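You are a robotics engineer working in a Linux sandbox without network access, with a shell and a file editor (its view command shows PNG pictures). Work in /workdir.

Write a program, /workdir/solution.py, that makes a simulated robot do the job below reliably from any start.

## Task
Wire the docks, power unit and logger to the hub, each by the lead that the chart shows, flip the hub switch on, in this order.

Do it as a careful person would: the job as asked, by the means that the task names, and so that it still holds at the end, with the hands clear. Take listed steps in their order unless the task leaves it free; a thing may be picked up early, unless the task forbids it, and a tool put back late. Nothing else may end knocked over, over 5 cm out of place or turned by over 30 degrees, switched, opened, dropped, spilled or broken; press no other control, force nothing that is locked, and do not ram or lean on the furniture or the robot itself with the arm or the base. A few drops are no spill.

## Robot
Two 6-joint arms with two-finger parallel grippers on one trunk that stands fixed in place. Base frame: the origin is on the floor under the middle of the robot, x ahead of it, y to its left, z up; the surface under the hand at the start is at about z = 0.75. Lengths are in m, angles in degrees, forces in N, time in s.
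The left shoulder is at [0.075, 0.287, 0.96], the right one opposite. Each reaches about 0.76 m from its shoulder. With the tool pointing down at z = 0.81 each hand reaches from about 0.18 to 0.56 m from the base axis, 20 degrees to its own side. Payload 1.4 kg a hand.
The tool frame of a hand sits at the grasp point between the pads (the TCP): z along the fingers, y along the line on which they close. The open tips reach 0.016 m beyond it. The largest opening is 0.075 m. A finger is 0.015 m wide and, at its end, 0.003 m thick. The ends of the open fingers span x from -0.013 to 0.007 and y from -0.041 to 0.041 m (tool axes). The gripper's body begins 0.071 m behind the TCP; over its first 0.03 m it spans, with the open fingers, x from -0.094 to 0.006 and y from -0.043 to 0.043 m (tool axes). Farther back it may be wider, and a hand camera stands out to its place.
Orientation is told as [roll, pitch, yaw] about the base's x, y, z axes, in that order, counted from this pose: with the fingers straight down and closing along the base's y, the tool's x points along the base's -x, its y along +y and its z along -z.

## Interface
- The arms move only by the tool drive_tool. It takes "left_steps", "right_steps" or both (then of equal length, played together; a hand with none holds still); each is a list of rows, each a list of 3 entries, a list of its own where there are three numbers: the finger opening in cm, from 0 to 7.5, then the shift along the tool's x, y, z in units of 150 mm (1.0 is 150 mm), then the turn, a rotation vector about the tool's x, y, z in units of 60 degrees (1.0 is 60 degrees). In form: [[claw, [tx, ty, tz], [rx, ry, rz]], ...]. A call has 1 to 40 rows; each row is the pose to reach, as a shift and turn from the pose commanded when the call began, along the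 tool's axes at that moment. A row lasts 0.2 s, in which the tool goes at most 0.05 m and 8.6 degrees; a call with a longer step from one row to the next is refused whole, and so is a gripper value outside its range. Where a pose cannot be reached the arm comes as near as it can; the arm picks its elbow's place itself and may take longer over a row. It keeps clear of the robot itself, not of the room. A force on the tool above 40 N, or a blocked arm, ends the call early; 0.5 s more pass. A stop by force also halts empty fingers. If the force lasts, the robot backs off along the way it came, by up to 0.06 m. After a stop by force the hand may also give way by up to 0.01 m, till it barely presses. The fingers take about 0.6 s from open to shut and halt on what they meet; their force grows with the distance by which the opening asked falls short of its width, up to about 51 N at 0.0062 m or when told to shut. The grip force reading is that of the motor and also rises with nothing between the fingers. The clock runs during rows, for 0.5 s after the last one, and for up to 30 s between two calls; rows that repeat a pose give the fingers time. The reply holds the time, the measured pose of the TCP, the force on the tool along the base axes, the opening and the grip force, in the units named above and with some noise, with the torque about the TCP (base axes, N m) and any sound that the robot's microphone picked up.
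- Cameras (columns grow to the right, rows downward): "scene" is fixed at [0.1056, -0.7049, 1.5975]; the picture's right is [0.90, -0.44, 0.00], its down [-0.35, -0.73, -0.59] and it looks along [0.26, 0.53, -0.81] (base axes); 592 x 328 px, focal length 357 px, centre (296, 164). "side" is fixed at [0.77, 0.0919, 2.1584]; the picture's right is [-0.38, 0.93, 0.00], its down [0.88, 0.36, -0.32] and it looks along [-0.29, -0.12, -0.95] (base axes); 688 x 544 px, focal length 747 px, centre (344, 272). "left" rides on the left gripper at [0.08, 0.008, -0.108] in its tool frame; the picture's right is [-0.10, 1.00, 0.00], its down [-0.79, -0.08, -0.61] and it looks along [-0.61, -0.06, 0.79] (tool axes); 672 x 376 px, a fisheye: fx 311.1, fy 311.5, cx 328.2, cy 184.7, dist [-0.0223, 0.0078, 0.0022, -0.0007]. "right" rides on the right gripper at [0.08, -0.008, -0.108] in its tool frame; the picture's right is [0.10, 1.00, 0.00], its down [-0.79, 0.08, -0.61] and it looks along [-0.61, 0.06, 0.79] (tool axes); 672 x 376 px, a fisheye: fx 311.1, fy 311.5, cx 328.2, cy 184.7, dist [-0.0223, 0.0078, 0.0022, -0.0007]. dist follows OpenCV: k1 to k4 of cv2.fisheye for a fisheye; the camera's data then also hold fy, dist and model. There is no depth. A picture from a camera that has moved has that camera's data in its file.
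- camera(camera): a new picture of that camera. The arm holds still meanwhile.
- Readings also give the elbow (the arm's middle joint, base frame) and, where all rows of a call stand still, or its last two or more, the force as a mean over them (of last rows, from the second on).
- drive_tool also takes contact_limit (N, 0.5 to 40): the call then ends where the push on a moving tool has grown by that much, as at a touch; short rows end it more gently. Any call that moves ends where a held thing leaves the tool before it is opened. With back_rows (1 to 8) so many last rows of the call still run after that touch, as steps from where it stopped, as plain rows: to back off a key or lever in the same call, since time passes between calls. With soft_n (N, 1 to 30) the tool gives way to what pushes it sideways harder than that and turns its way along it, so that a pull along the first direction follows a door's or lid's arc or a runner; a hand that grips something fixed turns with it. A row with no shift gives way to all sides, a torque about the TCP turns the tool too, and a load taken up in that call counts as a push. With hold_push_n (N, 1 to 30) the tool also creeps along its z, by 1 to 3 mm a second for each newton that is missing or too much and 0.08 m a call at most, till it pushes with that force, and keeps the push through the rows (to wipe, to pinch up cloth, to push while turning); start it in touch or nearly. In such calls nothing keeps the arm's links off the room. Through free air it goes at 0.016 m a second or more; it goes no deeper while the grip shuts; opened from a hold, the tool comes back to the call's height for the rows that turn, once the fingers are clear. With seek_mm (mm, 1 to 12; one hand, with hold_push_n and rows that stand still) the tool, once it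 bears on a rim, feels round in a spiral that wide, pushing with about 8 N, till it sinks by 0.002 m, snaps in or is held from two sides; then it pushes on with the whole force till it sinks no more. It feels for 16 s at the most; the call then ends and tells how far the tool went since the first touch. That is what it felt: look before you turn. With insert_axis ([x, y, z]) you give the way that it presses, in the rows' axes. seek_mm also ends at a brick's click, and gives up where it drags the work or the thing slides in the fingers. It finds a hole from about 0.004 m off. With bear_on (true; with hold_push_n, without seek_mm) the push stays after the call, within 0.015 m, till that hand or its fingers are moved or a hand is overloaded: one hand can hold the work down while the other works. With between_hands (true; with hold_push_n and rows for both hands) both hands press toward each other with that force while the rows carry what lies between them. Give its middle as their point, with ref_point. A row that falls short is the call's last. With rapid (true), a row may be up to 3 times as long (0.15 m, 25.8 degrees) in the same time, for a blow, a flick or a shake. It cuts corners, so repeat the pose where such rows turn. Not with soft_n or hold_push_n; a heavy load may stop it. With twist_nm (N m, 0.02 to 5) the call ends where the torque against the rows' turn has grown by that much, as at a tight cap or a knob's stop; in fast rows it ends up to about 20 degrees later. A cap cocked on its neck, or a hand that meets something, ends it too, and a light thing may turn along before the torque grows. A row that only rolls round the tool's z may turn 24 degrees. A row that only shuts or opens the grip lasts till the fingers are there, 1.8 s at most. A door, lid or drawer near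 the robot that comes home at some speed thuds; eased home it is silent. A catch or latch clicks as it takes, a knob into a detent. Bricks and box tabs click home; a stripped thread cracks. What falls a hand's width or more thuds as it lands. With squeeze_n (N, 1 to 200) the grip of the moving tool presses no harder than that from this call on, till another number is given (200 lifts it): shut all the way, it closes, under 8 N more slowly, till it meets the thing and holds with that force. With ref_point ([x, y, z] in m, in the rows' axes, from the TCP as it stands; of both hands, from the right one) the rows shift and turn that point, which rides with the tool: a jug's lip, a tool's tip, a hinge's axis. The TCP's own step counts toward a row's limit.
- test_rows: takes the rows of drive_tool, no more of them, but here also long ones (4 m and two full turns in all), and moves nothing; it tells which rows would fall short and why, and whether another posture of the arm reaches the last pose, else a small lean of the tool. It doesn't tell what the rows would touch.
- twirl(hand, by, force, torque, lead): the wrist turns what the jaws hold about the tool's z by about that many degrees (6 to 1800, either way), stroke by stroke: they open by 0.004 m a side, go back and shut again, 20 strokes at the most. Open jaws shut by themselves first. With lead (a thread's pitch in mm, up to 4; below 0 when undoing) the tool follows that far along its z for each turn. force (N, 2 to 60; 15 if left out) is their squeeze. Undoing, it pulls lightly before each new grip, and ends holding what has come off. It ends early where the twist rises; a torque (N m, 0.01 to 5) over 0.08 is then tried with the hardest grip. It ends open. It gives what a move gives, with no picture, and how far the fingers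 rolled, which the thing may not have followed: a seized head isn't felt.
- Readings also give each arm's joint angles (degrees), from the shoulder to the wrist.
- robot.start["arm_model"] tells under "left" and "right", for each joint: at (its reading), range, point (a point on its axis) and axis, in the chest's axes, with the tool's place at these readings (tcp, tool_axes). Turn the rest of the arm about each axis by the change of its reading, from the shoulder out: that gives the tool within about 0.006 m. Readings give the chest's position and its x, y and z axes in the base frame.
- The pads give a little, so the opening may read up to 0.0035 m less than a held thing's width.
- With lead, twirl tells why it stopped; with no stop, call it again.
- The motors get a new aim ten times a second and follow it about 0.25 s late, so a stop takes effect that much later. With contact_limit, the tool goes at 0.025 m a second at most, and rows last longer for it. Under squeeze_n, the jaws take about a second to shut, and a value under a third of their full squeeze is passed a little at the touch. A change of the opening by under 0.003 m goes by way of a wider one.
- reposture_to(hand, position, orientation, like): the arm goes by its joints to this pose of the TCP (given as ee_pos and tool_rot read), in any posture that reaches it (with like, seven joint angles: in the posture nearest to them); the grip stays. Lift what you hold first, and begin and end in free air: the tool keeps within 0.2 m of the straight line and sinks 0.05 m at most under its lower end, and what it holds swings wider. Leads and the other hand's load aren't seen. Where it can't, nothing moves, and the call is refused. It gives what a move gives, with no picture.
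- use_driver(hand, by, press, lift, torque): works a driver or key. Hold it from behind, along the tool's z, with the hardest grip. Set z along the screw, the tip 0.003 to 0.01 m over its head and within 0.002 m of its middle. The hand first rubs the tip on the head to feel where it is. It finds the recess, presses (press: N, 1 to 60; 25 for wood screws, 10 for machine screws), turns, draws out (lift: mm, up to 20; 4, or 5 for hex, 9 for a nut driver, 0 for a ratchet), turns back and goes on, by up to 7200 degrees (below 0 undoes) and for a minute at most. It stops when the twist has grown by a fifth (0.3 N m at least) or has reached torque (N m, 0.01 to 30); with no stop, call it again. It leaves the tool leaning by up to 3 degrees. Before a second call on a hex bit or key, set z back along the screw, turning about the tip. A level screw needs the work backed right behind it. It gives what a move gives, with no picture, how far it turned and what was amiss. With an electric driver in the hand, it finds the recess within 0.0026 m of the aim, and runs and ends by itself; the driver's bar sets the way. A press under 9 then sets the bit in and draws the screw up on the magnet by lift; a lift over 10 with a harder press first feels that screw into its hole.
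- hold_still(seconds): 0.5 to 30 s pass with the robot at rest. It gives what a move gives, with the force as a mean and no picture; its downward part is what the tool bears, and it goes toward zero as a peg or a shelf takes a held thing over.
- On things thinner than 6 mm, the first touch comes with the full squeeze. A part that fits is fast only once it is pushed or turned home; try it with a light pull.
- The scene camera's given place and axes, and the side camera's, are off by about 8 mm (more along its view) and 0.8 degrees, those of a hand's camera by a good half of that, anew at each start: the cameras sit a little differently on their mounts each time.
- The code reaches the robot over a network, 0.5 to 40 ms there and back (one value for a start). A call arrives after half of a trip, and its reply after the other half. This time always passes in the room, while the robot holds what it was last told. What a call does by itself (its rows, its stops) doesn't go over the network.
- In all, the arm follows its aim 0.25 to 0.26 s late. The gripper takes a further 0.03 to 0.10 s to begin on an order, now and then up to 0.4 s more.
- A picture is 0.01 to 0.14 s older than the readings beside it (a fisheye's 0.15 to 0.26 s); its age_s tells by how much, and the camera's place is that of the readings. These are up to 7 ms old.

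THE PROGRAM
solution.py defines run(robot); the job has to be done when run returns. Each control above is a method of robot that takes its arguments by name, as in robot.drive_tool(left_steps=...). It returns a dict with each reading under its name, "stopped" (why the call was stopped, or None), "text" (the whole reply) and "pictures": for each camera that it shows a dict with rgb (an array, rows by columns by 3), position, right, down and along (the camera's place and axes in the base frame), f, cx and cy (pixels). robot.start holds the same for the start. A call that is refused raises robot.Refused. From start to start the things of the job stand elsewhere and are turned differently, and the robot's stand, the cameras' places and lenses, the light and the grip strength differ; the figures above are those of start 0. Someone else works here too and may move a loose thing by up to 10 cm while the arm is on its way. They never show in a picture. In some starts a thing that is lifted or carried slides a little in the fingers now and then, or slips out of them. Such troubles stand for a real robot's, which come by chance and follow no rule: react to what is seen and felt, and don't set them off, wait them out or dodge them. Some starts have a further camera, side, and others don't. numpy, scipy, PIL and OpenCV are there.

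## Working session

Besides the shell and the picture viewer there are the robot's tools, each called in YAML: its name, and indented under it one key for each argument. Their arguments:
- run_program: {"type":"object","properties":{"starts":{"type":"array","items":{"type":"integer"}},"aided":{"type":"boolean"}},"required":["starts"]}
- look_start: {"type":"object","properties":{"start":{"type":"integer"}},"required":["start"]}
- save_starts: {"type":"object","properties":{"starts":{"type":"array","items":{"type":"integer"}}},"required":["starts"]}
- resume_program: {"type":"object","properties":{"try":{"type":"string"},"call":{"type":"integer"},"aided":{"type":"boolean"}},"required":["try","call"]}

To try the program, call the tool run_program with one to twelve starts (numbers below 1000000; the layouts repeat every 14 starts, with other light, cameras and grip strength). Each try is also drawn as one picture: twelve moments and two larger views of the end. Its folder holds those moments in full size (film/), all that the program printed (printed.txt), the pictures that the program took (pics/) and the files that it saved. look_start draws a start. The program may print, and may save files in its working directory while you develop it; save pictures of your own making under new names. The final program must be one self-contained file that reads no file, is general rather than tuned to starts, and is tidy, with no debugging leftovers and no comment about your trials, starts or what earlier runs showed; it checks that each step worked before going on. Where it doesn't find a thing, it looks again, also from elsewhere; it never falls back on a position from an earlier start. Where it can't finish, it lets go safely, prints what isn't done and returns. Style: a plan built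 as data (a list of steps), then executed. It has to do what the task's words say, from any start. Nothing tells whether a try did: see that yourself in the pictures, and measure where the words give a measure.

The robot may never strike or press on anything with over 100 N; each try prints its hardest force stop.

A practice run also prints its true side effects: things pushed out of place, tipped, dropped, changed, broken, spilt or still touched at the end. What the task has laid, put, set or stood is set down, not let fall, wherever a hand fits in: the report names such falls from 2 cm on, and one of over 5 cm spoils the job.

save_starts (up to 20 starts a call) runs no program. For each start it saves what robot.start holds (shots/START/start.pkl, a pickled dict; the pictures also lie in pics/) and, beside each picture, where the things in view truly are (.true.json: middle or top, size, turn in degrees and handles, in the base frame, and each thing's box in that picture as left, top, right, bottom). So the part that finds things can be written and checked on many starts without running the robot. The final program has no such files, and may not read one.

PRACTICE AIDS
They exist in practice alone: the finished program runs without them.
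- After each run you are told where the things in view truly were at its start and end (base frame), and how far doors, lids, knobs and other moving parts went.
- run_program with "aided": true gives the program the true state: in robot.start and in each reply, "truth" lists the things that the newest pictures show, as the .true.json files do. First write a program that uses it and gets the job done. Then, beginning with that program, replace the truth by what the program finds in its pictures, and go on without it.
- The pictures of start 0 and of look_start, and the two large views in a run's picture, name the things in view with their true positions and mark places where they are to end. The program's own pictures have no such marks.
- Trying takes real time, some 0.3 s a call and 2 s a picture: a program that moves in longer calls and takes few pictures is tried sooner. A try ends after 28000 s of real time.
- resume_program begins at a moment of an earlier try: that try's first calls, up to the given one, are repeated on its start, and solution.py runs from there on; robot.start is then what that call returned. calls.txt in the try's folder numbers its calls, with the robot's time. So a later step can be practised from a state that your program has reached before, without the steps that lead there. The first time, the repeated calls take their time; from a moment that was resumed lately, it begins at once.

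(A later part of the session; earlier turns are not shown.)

```bash
cd /workdir; cat src/e_arm.py
```

```text
# ---------------------------------------------------------------- the arms

JOINT_LOW = np.array([-148, -88, 2, -88, 20, -118.0])
JOINT_HIGH = np.array([173, 118, 175, 88, 160, 118.0])
STIFFNESS = np.array([80, 80, 80, 11, 10, 10.0])
SHOULDER = {hand: np.array([0.06, 0.3 * SIDE[hand], 0.96]) for hand in HANDS}
UPPER_ARM, FOREARM, WRIST = 0.264, np.array([0.245, 0, 0.06]), 0.074
WRIST_TO_TCP = np.array([0.044, 0, 0.1663])
LINK_MASS = np.array([1.5, 1.0, 0.47, 0.4, 0.75])
LENS = np.array([0.08, 0, -0.108])
PAD = np.array([-0.002, 0, 0.008])
GAZE = np.array([-0.37, 0, 0.93])
FINGERTIP = np.array([0.0056, 0.0016, 0.0124])
TRUNK = np.array([[-0.2, -0.41, 0.795, 0.147, 0.41, 0.845], [-0.04, -0.04, 0, 0.04, 0.04, 2],
                  [0, 0.26, 0.8, 0.1, 0.34, 1], [0, -0.34, 0.8, 0.1, -0.26, 1]])
OPEN = 0.075
MOST_ROWS = 21  # keeps the turn within one call under half a circle
FENCE = 0.56  # the arms keep this near to the hub on either side
NOWHERE = np.array([[0, 0, -9.0]])


def chain(hand, q):
    """The joints' points and axes, and the tool's pose, at the joint angles q."""
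    s, q = SIDE[hand], np.moveaxis(q, -1, 0)
    frame, points, axes = Pose(np.broadcast_to(SHOULDER[hand], q.shape[1:] + (3,))), [], []
    for axis, angle, link in ((-s * Z, q[0], 0.02 * X), (Y, q[1], UPPER_ARM * Z), (Y, q[2] - 90, FOREARM),
                              (Y, q[3], WRIST * X), (s * Z, q[4] - 90, 0 * X), (-s * X, q[5], 0 * X)):
        points.append(frame.p)
        axes.append(frame.R @ axis)
        turn = frame.R @ about(axis, angle)
        frame = Pose(frame.p + turn @ link, turn)
    turn = frame.R @ np.column_stack([-Z, Y, X])
    return np.stack(points, -2), np.stack(axes, -2), Pose(frame.p + turn @ WRIST_TO_TCP, turn)


def joints_for(hand, tool):
    """The joint angles for a tool pose, and the length by which the arm could reach farther."""
    s = SIDE[hand]
    x, y, z = np.moveaxis(tool @ -WRIST_TO_TCP - SHOULDER[hand], -1, 0)
    heading = np.arctan2(y, x)
    R = spin(-heading[..., None] * Z) @ tool.R
    swing, pitch = np.arcsin(np.clip(R[..., 1, 2], -1, 1)), np.arctan2(-R[..., 2, 2], R[..., 0, 2])
    out, up = np.hypot(x, y) - 0.02 - WRIST * np.cos(pitch), z + WRIST * np.sin(pitch)
    a, b, span = UPPER_ARM, norm(FOREARM), np.hypot(out, up)
    elbow = np.arccos(np.clip((span ** 2 - a * a - b * b) / (2 * a * b), -1, 1))
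    upper = np.arctan2(up, out) + np.arctan2(b * np.sin(elbow), a + b * np.cos(elbow))
    fore = upper - elbow - np.arctan2(FOREARM[2], FOREARM[0])
    rolled = spin(-swing[..., None] * Z) @ spin(-pitch[..., None] * Y) @ R
    roll = np.arctan2(rolled[..., 1, 0], -rolled[..., 2, 0])
    q = np.stack([-s * heading, np.pi / 2 - upper, upper - fore, pitch + fore, np.pi / 2 + s * swing, -s * roll], -1)
    return np.degrees(q), a + b - span


def gravity_torques(points, axes, tool):
    centres = np.stack([points[..., 1:3, :].mean(-2), points[..., 2:4, :].mean(-2), points[..., 4, :],
                        points[..., 4, :], tool @ [-0.04, 0, -0.11]], -2)
    moments = np.cross(centres[..., None, :, :] - points[..., None, :], -9.81 * Z) * LINK_MASS[:, None]
    return (np.triu(np.ones((6, 5)), -1) * dot(moments, axes[..., None, :])).sum(-1)


class Calibration:
    """Where a hand truly is on the bench, learned from what its camera sees of the devices.

    The terms: the camera's shift and turn on its mount, each joint's offset, each joint's sag
    for a newton metre, and the shift and turn of the arm's foot.
    """

    SPREAD = np.array([0.004, 0.004, 0.007] + [0.007] * 3 + [0.03] * 6 + [1e-6, 0.001, 0.002, 0.006, 0.006, 1e-6]
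                      + [0.07, 0.07, 0.004] + [0.003, 0.003, 0.015])
    SLACK = np.diag([0.0004 ** 2] * 3 + [0.0015 ** 2] * 3)

    def __init__(self, hand, mount):
        self.hand, self.mount = hand, mount
        self.terms = np.zeros(len(self.SPREAD))
        self.covariance = np.diag(self.SPREAD ** 2)
        self.sightings, self.tips = [], (np.zeros((0, len(self.terms))), np.zeros(0))

    def foot(self):
        """The base frame as this arm has it, on the bench."""
        root, turn = SHOULDER[self.hand], spin(self.terms[21:])
        return Pose(root - turn @ root + self.terms[18:21] - WORK_AREA, turn)

    def lens(self):
        """The camera's pose in the tool's frame."""
        return self.mount @ Pose(self.terms[:3], spin(self.terms[3:6]))

    def misreading(self, q):
        return np.degrees(self.terms[6:12] + self.terms[12:18] * gravity_torques(*chain(self.hand, q)))

    def tool(self, q):
        """The true pose at the joint readings q."""
        return self.foot() @ chain(self.hand, q + self.misreading(q))[2]

    def joints(self, tool):
        """The joint readings at a true pose."""
        q = joints_for(self.hand, self.foot().inv() @ tool)[0]
        return q - self.misreading(q)

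    def room(self, tool):
        """Degrees left to the nearest limit of a joint, or of the reach."""
        q, spare = joints_for(self.hand, self.foot().inv() @ tool)
        q = q - np.degrees(self.terms[6:12])
        return np.minimum(np.minimum(q - JOINT_LOW, JOINT_HIGH - q).min(-1), 700 * spare)

    def camera(self, q):
        """The camera's true pose, and how it changes with the terms."""
        points, axes, tool = chain(self.hand, q)
        torques = gravity_torques(points, axes, tool)[..., None, :]
        camera, foot = self.tool(q) @ self.lens(), self.foot()
        points, axes = foot @ points, axes @ foot.R.T
        levers = camera.p[..., None, :] - points
        slope = np.zeros(q.shape + self.terms.shape)
        slope[..., :3, :3] = slope[..., 3:, 3:6] = camera.R
        slope[..., 6:12] = np.concatenate([np.cross(axes, levers), axes], -1).swapaxes(-1, -2)
        slope[..., 12:18] = slope[..., 6:12] * torques
        slope[..., 18:] = np.eye(6)
        slope[..., :3, 21:] = np.cross(np.eye(3), levers[..., :1, :]).swapaxes(-1, -2)
        return camera, slope

    def learn(self, q, camera, information):
        doubt = np.linalg.inv(0.5 * information + np.eye(6)) + self.SLACK
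        self.sightings.append((q, camera, np.linalg.inv(doubt)))
        self.solve()

    def learn_tips(self, pictures, gap):
        """Ties the camera to the fingertips, which stay dark in all its pictures while the rest changes."""
        light, picture = np.exp(np.max([picture.log.mean(-1) for picture in pictures], 0)), pictures[0]
        tips = (FINGERTIP + gap / 2 * Y) * [[1, 1, 1], [1, -1, 1]]
        expected, found = picture.project(tips, self.lens()), []
        for x, y in np.rint(expected).astype(int) - 14:
            patch = cv2.resize(light[y:y + 29, x:x + 29], None, fx=4, fy=4, interpolation=cv2.INTER_CUBIC)
            dark = patch < (np.percentile(patch, 5) + np.percentile(patch[:40], 30)) / 2
            labels = cv2.connectedComponents(dark.astype(np.uint8))[1]
            rows, columns = np.nonzero(labels == np.bincount(labels[dark]).argmax())
            found.append(np.array([columns[rows < rows.min() + 8].mean(), rows.min()]) / 4 + [x, y] - 0.375)
        miss = (found - expected).ravel()
        note('tips', miss.round(1))  #D
        if np.abs(miss).max() < 10 and np.abs(miss[:2] - miss[2:]).max() < 4:
            moved = (self.lens() @ Pose().nudged(1e-5 * np.eye(6))).inv() @ tips
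            slope = np.zeros((4, len(self.terms)))
            slope[:, :6] = (picture.project(moved, Pose()) - expected).reshape(6, 4).T / 1e-5
            self.tips = slope / 0.8, (miss + slope @ self.terms) / 0.8
            self.solve()

    def solve(self):
        tip_slope, tip_places = self.tips
        prior = np.diag(self.SPREAD ** -2.0) + tip_slope.T @ tip_slope
        postures, cameras, weights = zip(*self.sightings)
        postures, cameras, weights = np.array(postures), Pose.join(cameras), np.array(weights)
        for _ in range(3):
            model, slope = self.camera(postures)
            miss = model.minus(cameras)
            surprise = np.einsum("ni,nij,nj->n", miss, weights, miss) * (len(postures) > 4)
            weighted = slope.swapaxes(1, 2) @ weights / (1 + surprise / 30)[:, None, None]
            self.covariance = np.linalg.inv((weighted @ slope).sum(0) + prior)
            pull = np.einsum("nij,nj->i", weighted, miss) + prior @ self.terms - tip_places @ tip_slope
            self.terms = self.terms - self.covariance @ pull


class Hand:
    """A hand's shape in its tool frame at one opening: fingers, body, motor and camera."""

    END = ((0.007, 0.016, 0.003), (-0.007, 0.016, 0.003), (-0.013, 0.013, 0.003))
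    SEEN_END = ((0.002, 0.0155, 0.002), (-0.006, 0.0155, 0.002))
    KINK = ((0.006, -0.01, 0.006), (-0.028, -0.01, 0.005))
    ROOT = ((0.007, -0.058, 0.028), (-0.07, -0.058, 0.02))

    def __init__(self, gap):
        def fingers(profile, spacing):
            return [Solid([[x, s * (gap / 2 + y), z] for x, z, thick in profile for y in (0, thick)], spacing)
                    for s in (1, -1)]

        camera = np.vstack([box_corners(LENS - [0.008, 0.018, 0.026], LENS + [0.02, 0.018, 0.006]),
                            box_corners((-0.012, -0.004, -0.124), (-0.01, 0.004, -0.114))])
        rest = fingers(self.KINK + self.ROOT, 0.025) + [
            Solid(box_corners((-0.097, -0.046, -0.1), (0.008, 0.046, -0.058)), 0.035),
            Solid(box_corners((-0.075, -0.032, -0.2), (-0.012, 0.032, -0.1)), 0.05), Solid(camera, 0.04)]
        self.solids = fingers(self.END + self.KINK, 0.007) + rest
        self.seen = fingers(self.SEEN_END + self.KINK, 0.01) + rest
        self.points = np.concatenate([solid.points for solid in self.solids])
        self.sides = np.repeat([1, -1, 1, -1, 0, 0, 0], [len(solid.points) for solid in self.solids])[:, None]
        self.balls = np.array([[x, s * y, z, radius] for s in (1, -1) for x, y, z, radius in (
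            (-0.004, gap / 2 + 0.002, 0.004, 0.013), (-0.015, gap / 2 + 0.004, -0.022, 0.021),
            (-0.028, gap / 2 + 0.008, -0.048, 0.028), (-0.018, 0.022, -0.08, 0.033), (-0.072, 0.022, -0.08, 0.033))]
            + [[-0.044, 0, -0.125, 0.04], [-0.044, 0, -0.17, 0.042], [0.03, 0, -0.12, 0.02], [0.085, 0, -0.117, 0.028]])

    def distance(self, points):
        return np.min([solid.distance(points) for solid in self.solids], 0)


@lru_cache(None)
def hand_of_millimetres(gap):
    return Hand(gap / 1000)


def hand_shape(gap):
    return hand_of_millimetres(round(1000 * gap))


class Arm:
    """One arm. Poses are true ones on the bench; aim is the commanded pose as the robot reads it."""

    WRIST_BALLS = [11, 14, 15, 16, 17, 18]

    def __init__(self, rig, hand):
        self.rig, self.hand = rig, hand
        self.aim, self.opening = self.read, min(self.gap, OPEN)
        self.load, self.sag, self.resting, self.failures = None, np.zeros(6), False, []
        self.model = Calibration(hand, self.read.inv() @ Picture(rig.robot.start["pictures"][hand]).given)

    def reading(self, name):
        return self.rig.readings[f"{self.hand}_{name}"]

    @property
    def read(self):
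        turn = Rotation.from_euler("xyz", self.reading("tool_rot"), degrees=True).as_matrix()
        return Pose(self.reading("ee_pos"), turn @ DOWN)

    @property
    def gap(self):
        return self.reading("finger_gap")

    @property
    def q(self):
        return joints_for(self.hand, self.read)[0]

    @property
    def aim_q(self):
        return joints_for(self.hand, self.aim)[0]

    @property
    def pose(self):
        return self.model.tool(self.q)

    @property
    def other(self):
        return self.rig.arms[OTHER[self.hand]]

    def rows(self, reads):
        steps = self.aim.inv() @ reads
        return {self.hand + "_steps": [[100 * self.opening, list(p / 0.15), list(turn / 60)]
                                       for p, turn in zip(steps.p, np.degrees(rotvec(steps.R)))]}

    def drive(self, postures, step=0.04, pressing=False):
        """Goes through these joint postures, each in one row or more; returns what the robot said."""
        rows, last = [], self.aim_q
        for q in np.clip(postures, np.minimum(JOINT_LOW, last), np.maximum(JOINT_HIGH, last)):
            path = chain(self.hand, np.linspace(last, q, 9))[2]
            change = path[1:].minus(path[:-1])
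            count = int(8 * max(norm(change[:, :3]).max() / step, np.degrees(norm(change[:, 3:]).max()) / 8)) + 1
            rows += list(np.linspace(last, q, count + 1)[1:])
            last = q
        said, self.resting = "", False
        for first in range(0, len(rows), MOST_ROWS):
            reads = chain(self.hand, np.array(rows[first:first + MOST_ROWS]))[2]
            short = re.search(r"\(row (\d+): ([^;]*)", self.rig.call("test_rows", **self.rows(reads))["text"])
            if short:
                if "other arm" not in short[2]:
                    self.failures += [(rows[first + int(short[1]) - 1], 12)] * 2
                raise Obstructed(f"the {self.hand} arm cannot go there: {short[2]}")
            reply = self.rig.call("drive_tool", **self.rows(reads))
            said += reply["text"]
            self.aim = self.read if reply["stopped"] else reads[-1]
            if self.load:
                self.load.follow(self.pose @ self.load.pose)
            if reply["stopped"] and not (pressing and "blocked" in reply["stopped"]):
                raise Trouble(reply["stopped"])
        return said

    def grip(self, opening):
        self.opening = opening
        if self.rig.call("drive_tool", **self.rows(Pose.join([self.aim] * 2)))["stopped"]:
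            self.aim = self.read
        return self.gap

    def balls(self, q):
        """Balls that cover the hand and the arm: their middles and radii."""
        joints, _, tool = chain(self.hand, q + np.degrees(self.model.terms[6:12]))
        hand = hand_shape(max(self.opening, 0.012)).balls
        links = [joints[..., a, :] + share * (joints[..., a + 1, :] - joints[..., a, :])
                 for a, share in ((3, 0), (2, 0.75), (2, 0.5), (2, 0.25), (2, 0), (1, 0.5), (1, 0))]
        middles = np.concatenate([tool @ hand[:, :3], np.stack(links, -2)], -2)
        return self.model.foot() @ middles, np.concatenate([hand[:, 3], np.full(len(links), 0.045)])

    def crowding(self, q, lead=NOWHERE):
        """A cost for nearing the trunk, the fence, the standing leads, a loose lead, and postures that failed."""
        middles, radii = self.balls(q)
        trunk = (box_distance(self.model.foot().inv() @ middles, TRUNK) - radii)[..., :-3].min(-1)
        fence = (np.abs(middles[..., 1]) + radii)[..., :-3].max(-1) - FENCE
        cost = np.minimum(np.maximum(0.032 - trunk, 0) / 0.01, 3) ** 2 + (np.maximum(fence, 0) / 0.01) ** 2
        for points, margin, weight in ((self.rig.cords, 0.01, 50), (lead, 0.015, 150)):
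            cost = cost + weight * np.maximum(margin + radii - ball_distance(middles, points, 0), 0).max(-1)
        return cost + sum(3 * np.exp(-dot(q - failed, q - failed) / width ** 2) for failed, width in self.failures)

    def risk(self, q, alone=False, lead=NOWHERE):
        """A cost for nearing anything; over 10 is a touch."""
        return self.nearness(q, alone) + self.crowding(q, lead)

    def nearness(self, q, alone=False):
        """The part of the risk that comes from the table, the devices and the other arm."""
        middles, radii = self.balls(q)
        gaps = np.minimum(middles[..., 2], box_distance(middles, self.rig.boxes))
        if not alone:
            gaps = np.minimum(gaps, ball_distance(middles, *self.other.balls(self.other.q)))
        return 10 * (np.maximum(0.03 - (gaps - radii).min(-1), 0) / 0.03) ** 3

    def travel(self, tool):
        """Goes to a pose through free air, by the best of many ways."""
        goal, count = self.model.joints(tool), 120
        for scatter in (1, 1.5, 2):
            start = self.aim_q
            shares = (RANDOM.uniform(0, 0.5, (count, 2)) + [0, 0.5])[..., None]
            detour = RANDOM.normal([-0.015, 0, 0.06], 0.05, (count, 1, 3)) + RANDOM.normal(0, 0.025, (count, 2, 3))
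            vias = self.model.tool(start + shares * (goal - start))
            vias = vias.shifted(detour * np.linspace(0, 1.5 * scatter, count)[:, None, None])
            ways = np.concatenate([np.tile(start, (count, 1, 1)), self.model.joints(vias), np.tile(goal, (count, 1, 1))], 1)
            path = np.linspace(ways[:, :-1], ways[:, 1:], 7, axis=2).reshape(count, -1, 6)
            near, tools = self.nearness(path), self.model.tool(path)
            if self.load:
                near = near + self.load.strain(tools @ self.load.pose)
            risks = near + self.crowding(path, NOWHERE if self.load else self.rig.lead)
            lengths = norm(np.diff(tools.p, axis=1)) + 0.002 * np.abs(np.diff(path, axis=1)).max(-1)
            costs = (lengths * (3 + 10 * risks[:, 1:])).sum(1) + risks.max(1)
            costs[(self.model.room(vias).min(1) < 1) | (near.max(1) > max(10, near[0, [0, -1]].max() + 1))] = np.inf
            best = costs.argmin()
            note(self.hand, 'travel', mm(tool.p), best, round(costs[best], 1), risks[best, [0, -1]].round(1), round(risks[best].max(), 1))  #D
            if np.isfinite(costs[best]):
                with suppress(Obstructed):
                    self.drive([*ways[best, 1:], *self.shaken(goal)[3:]], 0.03 if self.load else 0.04)
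                    self.sag = np.zeros(6)
                    return
        self.failures.append((goal, 20))
        raise Trouble(f"the {self.hand} arm has no free way")

    def viewpoint(self, target, distance, liking, alone):
        """The cost and pose of the best free place to see the target from; liking judges lines of sight."""
        count = 2500
        turns = tool_axes(RANDOM.uniform(-150, 150, count), RANDOM.uniform(-40, 70, count))
        farther, aside = RANDOM.uniform(0, 0.8, count) ** 2, RANDOM.normal(0, 0.12, count)
        gaze = unit(GAZE + aside[:, None] * Y) * distance * (1 + farther[:, None])
        tools = Pose(target - (turns @ (LENS + gaze)[..., None])[..., 0], turns)
        keep = self.model.room(tools) > 4
        if not keep.any():
            return np.inf, None
        tools, other = tools[keep], self.other.pose.inv()
        q, sights = self.model.joints(tools), unit(target - tools @ LENS)
        blocked = hidden(np.tile(target, (len(q), 1)), tools @ LENS, self.rig.boxes) + (not alone) * np.any(
            [solid.hit(other @ target, -sights @ other.R.T) < distance for solid in hand_shape(self.other.gap).seen], 0)
        costs = (self.risk(q, alone, self.rig.lead) + 5 * blocked + 0.005 * np.abs(q - self.aim_q).max(-1) - liking(sights)
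                 + 3 * (farther + aside ** 2)[keep] + 0.3 * np.abs(tools.x[:, 1]))
        return costs.min(), tools[costs.argmin()]

    @staticmethod
    def shaken(q, shake=1.0):
        """Postures that die away round q, so that the joints' friction lets them come to rest there."""
        return [q + shake * size * np.array([1, 1, 1, 2, 2, 2]) for size in (0.5, -0.4, 0.3, -0.2, 0.1, 0)]

    def line(self, end, spacing=0.015):
        start = self.model.tool(self.aim_q)
        change = end.minus(start)
        shares = np.linspace(0, 1, int(norm(change[:3]) / spacing) + 2)[1:, None]
        return list(self.model.joints(start.nudged(shares * change)))

    def slide(self, tool, step=0.02):
        """Goes straight to a pose."""
        return self.drive(self.line(tool, step), 1.1 * step)

    def settle(self, tool, within=0.001, shake=1.0, point=PAD, tries=4):
        """Brings a point of the tool to rest as at this pose, making up for the joints' sag and friction."""
        goal, errors = self.model.joints(tool), []
        for k in range(tries):
            q = goal + self.sag
            self.drive(self.line(self.model.tool(q)) + self.shaken(q, shake), 0.02)
            errors.append(mm(self.pose @ point - tool @ point))  #D
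            if norm(self.pose @ point - tool @ point) < within:
                break
            self.sag = np.clip(self.sag + 0.7 * (goal - self.q), -2.5, 2.5)
        note(self.hand, 'settle', *errors, self.sag.round(2))  #D

    def pressing(self, tool, point, force):
        """The postures to command so that a point of the tool presses with this force."""
        q = self.model.joints(tool)
        points, axes, _ = chain(self.hand, q)
        foot = self.model.foot()
        levers = (tool @ point)[..., None, :] - foot @ points
        return q + np.degrees(np.cross(axes @ foot.R.T, levers) @ force / STIFFNESS)

    def rest(self):
        """Goes out of the way, up in front of its shoulder."""
        if not self.resting:
            self.travel(self.model.foot() @ Pose([0.29, 0.33 * SIDE[self.hand], 1.0], tool_axes(0, 5)))
        self.resting = True

    def look(self):
        """A picture from the hand's camera, placed on the bench as well as the devices allow."""
        picture = Picture(self.rig.call("camera", camera=self.hand)["pictures"][self.hand])
        q = joints_for(self.hand, picture.given @ self.model.mount.inv())[0]
        guess, slope = self.model.camera(q)
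        picture.pose = guess
        for solid in hand_shape(self.gap).seen[:5]:
            picture.cover(solid, self.model.tool(q), ["black"], 0.001)
        for solid in hand_shape(self.other.gap).seen:
            picture.cover(solid, self.other.pose, ["black"], 0.001)
        doubt = slope @ self.model.covariance @ slope.T + 4 * self.model.SLACK
        stage = min((len(self.model.sightings) + 2) // 3, 2)
        starts = guess.nudged(RANDOM.multivariate_normal(np.zeros(6), doubt, 30) * (np.arange(30) > 0)[:, None])
        if stage == 0:
            match_bench(picture, doubt)
            starts = Pose().nudged(RANDOM.normal(size=(60, 6)) * ([0.002] * 3 + [0.025] * 2 + [0.005])) @ picture.pose
        fits = []
        for picture.pose in starts[:2] if stage == 2 else starts:
            fits.append((*fit_camera(picture, guess, doubt, [10, 7, 5, 4, 3, 2, 2][stage:]), picture.pose))
        agree, share, information, picture.pose = max(fits, key=lambda fit: fit[0])
        picture.quality = agree, round(share, 2)  #D
        picture.guess = guess  #D
        if agree >= (60, 50, 25)[stage] and share > (0.72, 0.62, 0.5)[stage]:
            pull = np.linalg.solve(doubt, picture.pose.minus(guess))
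            alone = picture.pose.nudged(np.linalg.solve(information + np.linalg.inv(20 * doubt), pull))
            self.model.learn(q, alone, information)
        else:
            picture.pose = guess
        picture.tool = picture.pose @ self.model.lens().inv()
        for box, colours in zip(self.rig.boxes, self.rig.paints):
            picture.cover(box_solid(*box), Pose(), colours, 0.001)
        return picture


class Rig:
    """The robot with its newest readings, and what is in its way: boxes, standing leads and the loose lead."""

    def __init__(self, robot):
        self.robot, self.readings = robot, dict(robot.start)
        self.arms = {hand: Arm(self, hand) for hand in HANDS}
        self.boxes, self.paints, self.cords, self.lead = FIXTURES, FIXTURE_PAINT, NOWHERE, NOWHERE

    def call(self, name, **arguments):
        try:
            reply = getattr(self.robot, name)(**arguments)
        except self.robot.Refused as refusal:
            raise Trouble(f"{name} was refused: {refusal}")
        self.readings.update(reply)
        return reply
```

```bash
cd /workdir; cat src/f_plan.py src/dbg.py
```

```text
# ---------------------------------------------------------------- choosing grips
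# A plug lies flat but goes in upright, and a hand cannot lean that far at the table. So it is
# mostly passed from hand to hand: one holds the front of its body, the other the rear.
# A grip is the tool's pose in the plug's frame.

SLANTS = np.repeat([35, 45, 58, 72, 90, 108, 123, -52, -70, -90, -115], 4)
TURNS = about(Z, np.tile([0, 90, 180, 270], len(SLANTS) // 4)) @ about(Y, -SLANTS)
STATIONS = np.arange(-0.031, 0.004, 0.002)
PAD_OUTLINE = ConvexHull([corner[:2] for corner in Hand.END + Hand.KINK]).equations
STAND_OFF = 0.06
PLAY = 0.013
HANDOVER_COST = 2.0
TAUT = 0.26
SURVEY = np.array([[-0.16, y, 0] for y in (0, 0.2, -0.2, 0.36, -0.36)] + [[0.03, y, 0] for y in (0, 0.25, -0.25)])


def grip_gap(plug, grips):
    return np.where(np.abs(grips.y[..., 0]) > 0.75, *plug.size)


def contact(plug, grips):
    """Points on the two sides that face the pads, in the tool's frame, and which of them the pads cover."""
    across, along = np.meshgrid(np.linspace(-0.42, 0.42, 6), np.linspace(-BODY + 0.0005, -0.0005, 25))
    sides = [np.stack([s + 0 * across, across], -1) for s in (0.5, -0.5)]
    wide, thin = (np.concatenate([np.dstack([side[..., ::order] * plug.size, along]).reshape(-1, 3) for side in sides])
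                  for order in (1, -1))
    points = grips.inv() @ np.where((np.abs(grips.y[..., 0]) > 0.75)[..., None, None], wide, thin)
    return points, (points[..., ::2] @ PAD_OUTLINE[:, :2].T + PAD_OUTLINE[:, 2]).max(-1) < 0


def weakness(plug, grips):
    """A cost for the pads covering little of the plug, and for bending its lead."""
    covered = contact(plug, grips)[1]
    share = covered.reshape(covered.shape[:-1] + (2, -1)).mean(-1).min(-1)
    area = share * BODY * np.sqrt(0.009 * (plug.size.sum() - grip_gap(plug, grips)))
    slant = degrees_between(grips.z, Z)
    return np.where(area > 35e-6, (70e-6 / (area + 1e-9)) ** 2 + (np.maximum(60 - slant, 0) / 30) ** 2, np.inf)


def hand_points(tools, gaps):
    shape = hand_shape(0)
    return tools @ (shape.points + shape.sides * Y * np.asarray(gaps)[..., None, None] / 2)


def above_table(tools, openings):
    """The tool poses, lifted as far as needed to keep the fingers out of the table."""
    tips = tools @ (np.array([[x, s, z] for x, z, _ in Hand.END + Hand.KINK for s in (0.5, -0.5)])
                    * np.stack(np.broadcast_arrays(1, np.asarray(openings) + 0.004, 1), -1)[..., None, :])
    return tools.shifted(np.maximum(-tips[..., 2].min(-1), 0)[..., None] * Z)


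def clearance(tools, gaps, boxes):
    """The hand's distance from the table and the devices, less what its turn may be off by."""
    points, lever = hand_points(tools, gaps), norm(hand_shape(0).points - PAD)
    above = np.where(lever > 0.04, points[..., 2], 1)
    return (np.minimum(above, box_distance(points, boxes[boxes[:, 5] > 0.01])) - 0.04 * lever).min(-1)


def hands_apart(plug, one, two):
    """The least distance between two hands on one plug, while either comes or goes; two holds many grips."""
    least = np.inf
    for still, moving in ((one, two), (two, one)):
        shut, other = (float(np.ravel(grip_gap(plug, grip))[0]) - 0.001 for grip in (still, moving))
        for gap, back in ((other, 0), (other + PLAY, 0), (other + PLAY, 0.015), (other + PLAY, 0.04)):
            between = still.inv() @ moving.backed(back)
            for place, a, b in ((between, shut, gap), (between.inv(), gap, shut)):
                points = (place @ hand_shape(b).points).astype(np.float32)
                least = np.minimum(least, (hand_shape(a).distance(points) - 0.05 * norm(points - PAD)).min(-1))
    return least


def squeeze(apart):
    return np.where(apart > 0.0005, (np.maximum(0.004 - apart, 0) / 0.002) ** 2, np.inf)


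def cramp(room):
    return np.where(room > 3, (8 / np.maximum(room, 3)) ** 2, np.inf)


class Load:
    """A plug to be put into a socket.

    spot is where it is thought to be on the bench, and pose where it is in the hand that holds it.
    far is the other end of its lead, which is either fast in a socket or trails over the table.
    """

    def __init__(self, rig, colour, plug, socket):
        self.rig, self.colour, self.plug, self.socket = rig, colour, plug, socket
        self.seats = Pose(SOCKETS[socket], about(Z, np.arange(0, 360, 15 if plug.round else 180)) @ DOWN)
        self.spot, self.pose, self.far, self.fast = SURVEY[0], None, None, False

    def follow(self, pose):
        """Notes where the plug is now, and returns the likely course of its lead."""
        rear, self.spot = pose @ CORD_END, pose.p * [1, 1, 0]
        if not self.fast:
            away = (-pose.z if self.far is None else self.far - rear) * [1, 1, 0]
            self.far = rear * [1, 1, 0] + unit(away) * min(norm(away), np.sqrt(max(TAUT ** 2 - rear[2] ** 2, 0)))
        self.rig.lead = slack_lead(rear, -pose.z, self.far, Z if self.fast else unit((rear - self.far) * [1, 1, 0]))[3:]

    def strain(self, poses):
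        """A cost for the plug nearing anything, and for its lead getting taut or being dragged."""
        middles = poses @ MIDDLE
        near = 0.04 - np.minimum(middles[..., 2], box_distance(middles, self.rig.boxes))
        span = norm(poses @ (CORD_END - 0.025 * Z) - self.far - 0.025 * Z) + 0.05
        pull = np.maximum(span - CORD + 0.04, 0)
        return 10 * (np.maximum(near, 0) / 0.025) ** 3 + (10 * (pull / 0.04) ** 2 if self.fast else 4 * pull)


class Planner:
    """Finds the cheapest chain of grips from where a plug is to its socket."""

    def __init__(self, rig):
        self.rig, self.blocks = rig, {}
        self.places = Pose(RANDOM.uniform([-0.2, -0.15, 0.09], [-0.05, 0.22, 0.22], (5000, 3)),
                           Rotation.random(5000, random_state=RANDOM).as_matrix())
        self.grips = Pose(STATIONS[:, None] * Z - (TURNS @ PAD)[:, None], TURNS[:, None])
        self.reach = {hand: np.array([self.hold_cost(arm, self.places @ grip) for grip in self.grips[:, len(STATIONS) // 2]])
                      for hand, arm in rig.arms.items()}

    @staticmethod
    def hold_cost(arm, tools):
        """The cost of a hand being at these poses, and of backing away from them."""
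        cost = cramp(np.minimum(arm.model.room(tools), arm.model.room(tools.backed(STAND_OFF))))
        fine = np.isfinite(cost)
        for back in (0, STAND_OFF):
            cost[fine] += 0.5 * arm.risk(arm.model.joints(tools[fine].backed(back)), alone=True)
        return cost

    def picks(self, arm, load, pose, pictures):
        """Ways to pick the plug up: cost, row and column of the grip, tool pose and opening."""
        plug, count = load.plug, 12000
        rows, columns = RANDOM.choice(np.flatnonzero(np.abs(SLANTS) > 50), count), RANDOM.integers(len(STATIONS), size=count)
        level = Pose.from_axes(pose.p, np.cross(Z, pose.z) * np.sign(np.cross(Z, pose.z) @ pose.x + 1e-9), pose.z)
        pose = level if plug.round else pose
        roll = np.degrees(np.arctan2(level.x @ pose.y, level.x @ pose.x))
        rough = RANDOM.random((2, count)) < 0.4
        rolls = ((roll + 45) % 90 - 45) * RANDOM.random(count) ** 0.3 + rough[0] * RANDOM.normal(0, 14, count)
        skews = rough[1] * RANDOM.normal(0, 25, count)
        tools = pose.turned(about(Z, skews) @ about(pose.z, rolls), MIDDLE) @ self.grips[rows, columns]
        costs = (rolls / (40 if plug.round else 16)) ** 2 + (skews / 18) ** 2 + cramp(arm.model.room(tools))
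        keep = np.flatnonzero(np.isfinite(costs) & (tools.z[:, 2] < -0.4) & (np.abs(tools.y[:, 2]) < 0.6))[:2500]
        if not len(keep):
            return [[]]
        rows, columns, costs, tools = rows[keep], columns[keep], costs[keep], tools[keep]
        points, covered = contact(plug, pose.inv() @ tools)
        plays = RANDOM.choice([0.007, 0.01, 0.015], len(keep))
        openings = 2 * (np.abs(points[..., 1]) * covered).max(1) + plays
        tools = above_table(tools, openings)
        costs = costs + (0.015 - plays) / 0.008 + weakness(plug, pose.inv() @ tools) + self.hold_cost_near(arm, tools, openings, self.rig.lead)
        landing = np.array([[x, s, 0.013] for x in (-0.012, -0.003, 0.006) for s in (-0.5, -0.38, 0.38, 0.5)])
        spots = tools @ (landing * np.stack([1 + 0 * plays, openings + 0.005, 1 + 0 * plays], -1)[:, None])
        others = [[picture.sample(picture.project(spots), picture.likeness(colour)) for picture in pictures]
                  for colour in DOCK_Y if colour != load.colour]
        return costs + np.min(others, 1).max(0).sum(-1), rows, columns, tools, openings

    def hold_cost_near(self, arm, tools, gaps, lead=NOWHERE):
        """As hold_cost, for a hand that works close to the table or the devices."""
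        cost = cramp(np.minimum(arm.model.room(tools), arm.model.room(tools.backed(STAND_OFF))))
        fine = np.isfinite(cost)
        if fine.any():
            tools, gaps = tools[fine], np.broadcast_to(gaps, cost.shape)[fine]
            room = np.minimum(clearance(tools, gaps, self.rig.boxes), clearance(tools.backed(0.02), gaps, self.rig.boxes))
            cost[fine] += (np.where(room > -0.001, (np.maximum(0.005 - room, 0) / 0.003) ** 2, np.inf)
                           + arm.crowding(arm.model.joints(tools), lead)
                           + 0.3 * arm.risk(arm.model.joints(tools.backed(STAND_OFF)), True, lead))
        return cost

    def seatings(self, arm, load, grips, weak):
        """For each grip: the cost of putting the plug in with it, and the best way round for the plug."""
        costs = np.full((len(load.seats),) + weak.shape, np.inf)
        slants = np.degrees(np.arctan2(grips.x[..., 2], grips.z[..., 2]))
        usable = np.isfinite(weak) & (slants > 20) & (slants < 68)
        grips = grips[usable]
        for k, seat in enumerate(load.seats):
            tools = seat @ grips
            give = np.abs(arm.pressing(tools, PAD, -14 * Z) - arm.model.joints(tools)).max(-1)
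            costs[k][usable] = (self.hold_cost_near(arm, tools, grip_gap(load.plug, grips) + 0.009) + weak[usable]
                                + cramp(arm.model.room(tools.shifted(0.04 * Z))) + (np.maximum(give - 6, 0) / 2.5) ** 2)
        return costs.min(0), costs.argmin(0)

    def block(self, plug, grips, one, two):
        """The cost of nearness between the hands, for all stations of two rows of grips."""
        key = plug.name, one, two
        if key not in self.blocks or len(TURNS) in key:
            count = len(STATIONS)
            shifts = np.arange(1 - count, count)
            apart, far = np.zeros(len(shifts)), np.abs(shifts) > 3
            apart[far] = hands_apart(plug, grips[one, 0], grips[two, 0].shifted(0.002 * shifts[far, None] * Z))
            self.blocks[key] = squeeze(apart)[np.arange(count) - np.arange(count)[:, None] + count - 1]
        return self.blocks[key]

    def meeting(self, giver, load, grips, rough, detour):
        """The best pose of the plug for passing it between these two grips, and its cost."""
        twists = RANDOM.normal(size=(8, 30, 6)) * ([0.02] * 3 + [0.15] * 3)
        places = Pose.join([self.places[np.argsort(rough)[:30]].nudged(twists * np.linspace(0, 1, 8)[:, None, None])])
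        costs, balls = detour(places), []
        for arm, grip in zip((giver, giver.other), grips):
            costs = costs + self.hold_cost(arm, places @ grip)
            balls.append([arm.balls(arm.model.joints(places @ grip.backed(back))) for back in (0, STAND_OFF)])
        for one, two in ((0, 0), (0, 1), (1, 0)):
            for (middles, radii), others in ((balls[0][one], balls[1][two]), (balls[1][two], balls[0][one])):
                gap = (ball_distance(middles[:, Arm.WRIST_BALLS], *others) - radii[Arm.WRIST_BALLS]).min(-1)
                costs = costs + 3 * (np.maximum(0.035 - gap, 0) / 0.03) ** 3
        return costs.min(), places[costs.argmin()]

    def plan(self, load, pose, holder=None, pictures=()):
        """The next move for a plug at this pose, lying or held: a dict with the arm and what it needs."""
        plug, arms, middle = load.plug, self.rig.arms, len(STATIONS) // 2
        held = load.pose.inv() if holder else self.grips[0, middle]
        extra = held.shifted((STATIONS - STATIONS[middle])[:, None] * Z)
        grips = Pose(np.concatenate([self.grips.p, extra.p[None]]), np.concatenate([self.grips.R, extra.R[None]]))
        weak = weakness(plug, grips)
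        weak[-1] = np.where((np.arange(len(STATIONS)) == middle) & bool(holder), min(weak[-1, middle], 4), np.inf)
        if holder:
            starts = {holder.hand: (weak[-1, [middle]], [-1], [middle])}
        else:
            starts = {hand: self.picks(arm, load, pose, pictures) for hand, arm in arms.items()}

        def detour(places):
            turns = places.angle_to(pose) + np.min([places.angle_to(seat) for seat in load.seats], 0)
            return load.strain(places) + (turns / 200) ** 2 + 4 * norm(places.p - pose.p) + 2 * norm(places.p - load.seats.p[0])

        reach = {hand: np.vstack([self.reach[hand], self.hold_cost(arm, self.places @ held)]) for hand, arm in arms.items()}
        detours = detour(self.places)
        meets = {"left": np.array([(row + detours + reach["right"]).min(1) for row in reach["left"]])}
        meets["right"] = meets["left"].T
        covered = contact(plug, grips)[1].reshape(weak.shape + (2, 25, 6)).any((2, 4))
        rear, front = covered.argmax(-1), 24 - covered[..., ::-1].argmax(-1)
        ahead = rear[:, :, None, None] > front
        near = np.where(ahead | ahead.transpose(2, 3, 0, 1), np.float32(0), np.float32(np.inf))
        seatings = {hand: self.seatings(arm, load, grips, weak) for hand, arm in arms.items()}
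        checked = {}
        for _ in range(150):
            to_go = [{hand: seatings[hand][0] for hand in HANDS}]
            for _ in range(2):
                to_go.append({hand: ((near + (to_go[-1][OTHER[hand]] + weak).astype(np.float32)).min(3)
                                     + meets[hand][:, None]).min(2) + HANDOVER_COST for hand in HANDS})
            totals = {(passes, hand): start[0] + to_go[passes][hand][start[1], start[2]]
                      for passes in range(3) for hand, start in starts.items() if len(start[0])}
            if not totals or min(total.min() for total in totals.values()) > 40:
                break
            passes, first = min(totals, key=lambda key: totals[key].min())
            choice, fresh, chain = totals[passes, first].argmin(), False, []
            hand, row, column = first, starts[first][1][choice] % len(weak), starts[first][2][choice]
            for left in range(passes - 1, -1, -1):
                onward = to_go[left][OTHER[hand]] + weak + meets[hand][row][:, None]
                after = np.unravel_index((near[row, column] + onward).argmin(), weak.shape)
                key = (row, after[0])[::SIDE[hand]]
                if key not in checked:
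                    fresh, block = True, self.block(plug, grips, row, after[0])
                    near[row, :, after[0]], near[after[0], :, row] = block, block.T
                    meets["left"][key], checked[key] = self.meeting(
                        arms[hand], load, (grips[row, column], grips[after]),
                        detours + reach[hand][row] + reach[OTHER[hand]][after[0]], detour)
                chain.append({"place": checked[key], "grips": grips[after[0]], "station": after[1], "onward": onward[after[0]]})
                chain[-1]['say'] = (hand, (np.r_[SLANTS, 0][row], row % 4, mm(STATIONS[column])), (SLANTS[after[0]], after[0] % 4, mm(STATIONS[after[1]])), near[row, column][after].round(1), meets[hand][row, after[0]].round(1), weak[after].round(1))  #D
                hand, (row, column) = OTHER[hand], after
            if not fresh:
                move = {"arm": arms[first], "passes": chain, "seat": load.seats[seatings[hand][1][row, column]]}
                if not holder:
                    move.update(tool=starts[first][3][choice], opening=starts[first][4][choice])
                note('plan', first, passes, round(totals[passes, first].min(), 1), 'start', round(starts[first][0][choice], 1), 'seat', round(seatings[hand][0][row, column], 1), len(checked), *[str(c['say']).replace('np.float64', '').replace('np.int64', '').replace('np.float32', '') for c in chain])  #D
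                return move
        raise Trouble(f"no way was found to bring the {load.colour} plug to its socket")


# ---- development aids
import pickle, os, time, glob, traceback
np.set_printoptions(precision=4,suppress=True,linewidth=250)
cv2.setNumThreads(1)
COUNT=[0]; T0=time.time(); GLANCE=[True]; SHOWS=[0]
_call=Rig.call
def _logged(self,name,**a):
    r=_call(self,name,**a); COUNT[0]+=1
    if not isinstance(self.robot,Fake):
        with open('log.pkl','ab') as f: pickle.dump((COUNT[0],name,a,{k:v for k,v in r.items() if k!='pictures' or name=='camera'}),f)
        if name=='test_rows' and 'short' in r['text']: note('   test:',extra(r)[:160])
        if name!='camera' and name!='test_rows' and extra(r).strip(' |'): note('   robot:',extra(r)[:300])
    return r
Rig.call=_logged
class Fake:
    Refused=KeyError
    def __init__(s,start): s.start=pickle.load(open(f'/workdir/shots/{start}/start.pkl','rb')) if isinstance(start,int) else start
    def camera(s,camera): return s.next
def extra(r): return ' | '.join(l for l in r['text'].split('\n') if not l.startswith(('left_','right_','chest','clock','stops so far')) and 'joints allow' not in l)
def mm(v): return np.round(np.asarray(v,float)*1000,1)
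def tw(v): return f'{mm(v[:3])}mm {np.round(np.degrees(v[3:]),1)}deg'
def desc(P): return f'{mm(P@MIDDLE)} yaw {np.degrees(np.arctan2(-P.z[0],P.z[1])):.1f} dip {-np.degrees(np.arcsin(P.z[2])):.1f} roll {np.degrees(np.arcsin(P.x[2])):.1f}'
def note(*a):
    with open('notes.txt','a') as f: print(f'[{COUNT[0]} {time.time()-T0:.0f}s]',*[str(x).replace('np.float64','').replace('np.float32','').replace('np.int64','') for x in a],file=f)
def draw_plug(im,pic,cam,plug,pose,sc=1,off=(0,0),col=(0,255,255)):
    eye=pose.inv()@cam.p
    for (a,b,n1,n2),cr in zip(plug.edges,plug.crease):
        f1,f2=(eye-a)@n1>0,(eye-a)@n2>0
        if f1!=f2 or (f1 and cr):
            px=(pic.project(pose@np.array([a,b]),cam)-off+.5)*sc-.5
            cv2.line(im,*[tuple(np.rint(p*8).astype(int).tolist()) for p in px],col,1,cv2.LINE_AA,3)
def crop_plug(pic,cam,plug,pose,half=55,sc=2,raw=False):
    c=np.rint(pic.project(pose@MIDDLE,cam)).astype(int).clip(-50,750); off=c-half
    im=cv2.warpAffine(pic.rgb[...,::-1],np.float32([[sc,0,(-off[0]+.5)*sc-.5],[0,sc,(-off[1]+.5)*sc-.5]]),(2*half*sc,)*2,flags=cv2.INTER_CUBIC)
    if not raw: draw_plug(im,pic,cam,plug,pose,sc,off,(255,0,255))
    return im
_vinit=View.__init__
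def _vi(self,picture,colour,place,origin=Pose(),slack=0.0007):
    _vinit(self,picture,colour,place,origin,slack); self.args=(colour,place,(np.array(origin.p),np.array(origin.R)),slack)
View.__init__=_vi
_pinit=Picture.__init__
def _pi(self,data): _pinit(self,data); self.data={k:v for k,v in data.items()}
Picture.__init__=_pi
def show(name,views,plug,pose,guess):
    os.makedirs('show',exist_ok=True); SHOWS[0]+=1; P=lambda p:(np.array(p.p),np.array(p.R))
    pickle.dump(([(v.picture.data,P(v.picture.pose),v.picture.depth.astype(np.float16),v.picture.behind[v.args[0]],v.args) for v in views],plug.name,P(pose),P(guess)),open(f'show/{COUNT[0]:04d}_{SHOWS[0]:03d}_{name}.pkl','wb'))
    im=np.hstack([crop_plug(v.picture,v.camera,plug,pose) for v in views])
    cv2.putText(im,f'{COUNT[0]} {name}',(2,12),0,0.45,(255,255,255),1); cv2.imwrite(f'show/{COUNT[0]:04d}_{SHOWS[0]:03d}_{name}.png',im)
def glance(rig,name):
    if not GLANCE[0]: return
    os.makedirs('glance',exist_ok=True)
    im=rig.call('camera',camera='scene')['pictures']['scene']['rgb'][...,::-1].copy()
    cv2.putText(im,f'{COUNT[0]} {name}',(2,12),0,0.45,(0,255,255),1); cv2.imwrite(f'glance/{COUNT[0]:04d}_{name}.png',im)
def job_state(job):
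    rig=job.rig; P=lambda p:(np.array(p.p),np.array(p.R))
    return dict(arms={h:(a.model.terms,a.model.covariance,[(q,*P(c),w) for q,c,w in a.model.sightings],P(a.model.mount),P(a.aim),a.opening,a.model.tips,a.resting) for h,a in rig.arms.items()},
        lead=rig.lead,arches=job.arches,readings={k:v for k,v in rig.readings.items() if k not in('pictures','truth')},
        seated={s:(l.colour,l.plug.name,l.far,P(seat)) for s,(l,seat) in job.seated.items()})
PLUGS={p.name:p for p in (USB_A,USB_B,USB_C,BARREL)}
def restore(job,name,planner=True):
    d=pickle.load(open(name,'rb')); rig=job.rig
    for h,(t,c,s,mount,aim,op,tips,resting) in d['arms'].items():
        a=rig.arms[h]; a.aim,a.opening,a.resting=Pose(*aim),op,resting
        m=a.model=Calibration(h,Pose(*mount)); m.terms,m.covariance,m.tips=t,c,tips
        m.sightings=[(q,Pose(cp,cR),w) for q,cp,cR,w in s]
    rig.readings.update(d['readings'])
    if planner: job.planner=Planner(rig)
    rig.lead,job.arches=d.get('lead',NOWHERE),d.get('arches',{})
    for s,(c,n,far,seat) in d['seated'].items():
        l=Load(rig,c,PLUGS[n],s); l.far=far; job.seated[s]=l,Pose(*seat)
    job.note_obstacles()
def develop(robot,first=0,last=99,resume=None,skip=()):
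    job=Job(robot)
    if resume:
        f=glob.glob(f'/workdir/runs/{resume}/state_{first}_*.pkl')[0]; restore(job,f); COUNT[0]=int(f.split('_')[-1][:-4])
    for k,(step,*arguments) in enumerate(PLAN):
        if first<=k<=last and k not in skip:
            note('=====',k,step,*[getattr(a,'name',a) for a in arguments])
            try: getattr(job,step)(*arguments)
            except Exception as e:
                note('FAILED',traceback.format_exc()[-900:] if not isinstance(e,Trouble) else e); print('failed at',k,e); glance(job.rig,'failed'); skip=(*skip,k+k%2); job.rig.lead=NOWHERE
                try:
                    job.get_clear()
                    if job.holder: job.lay_down(job.holder)
                except Exception as e: note('FAILED again',e)
            if job.holder: break
            job.rig.call('hold_still',seconds=0.5); pickle.dump(job_state(job),open(f'state_{k+1}_{COUNT[0]}.pkl','wb'))
    import resource; print('calls',COUNT[0],'time',round(time.time()-T0),'cpu',round(time.process_time()),'MB',resource.getrusage(0).ru_maxrss//1024)
_jinit=Job.__init__
def _ji(self,robot):
    if 'left' not in robot.start.get('pictures',{}): robot.start['pictures']=Fake(0).start['pictures']
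    _jinit(self,robot)
Job.__init__=_ji
```

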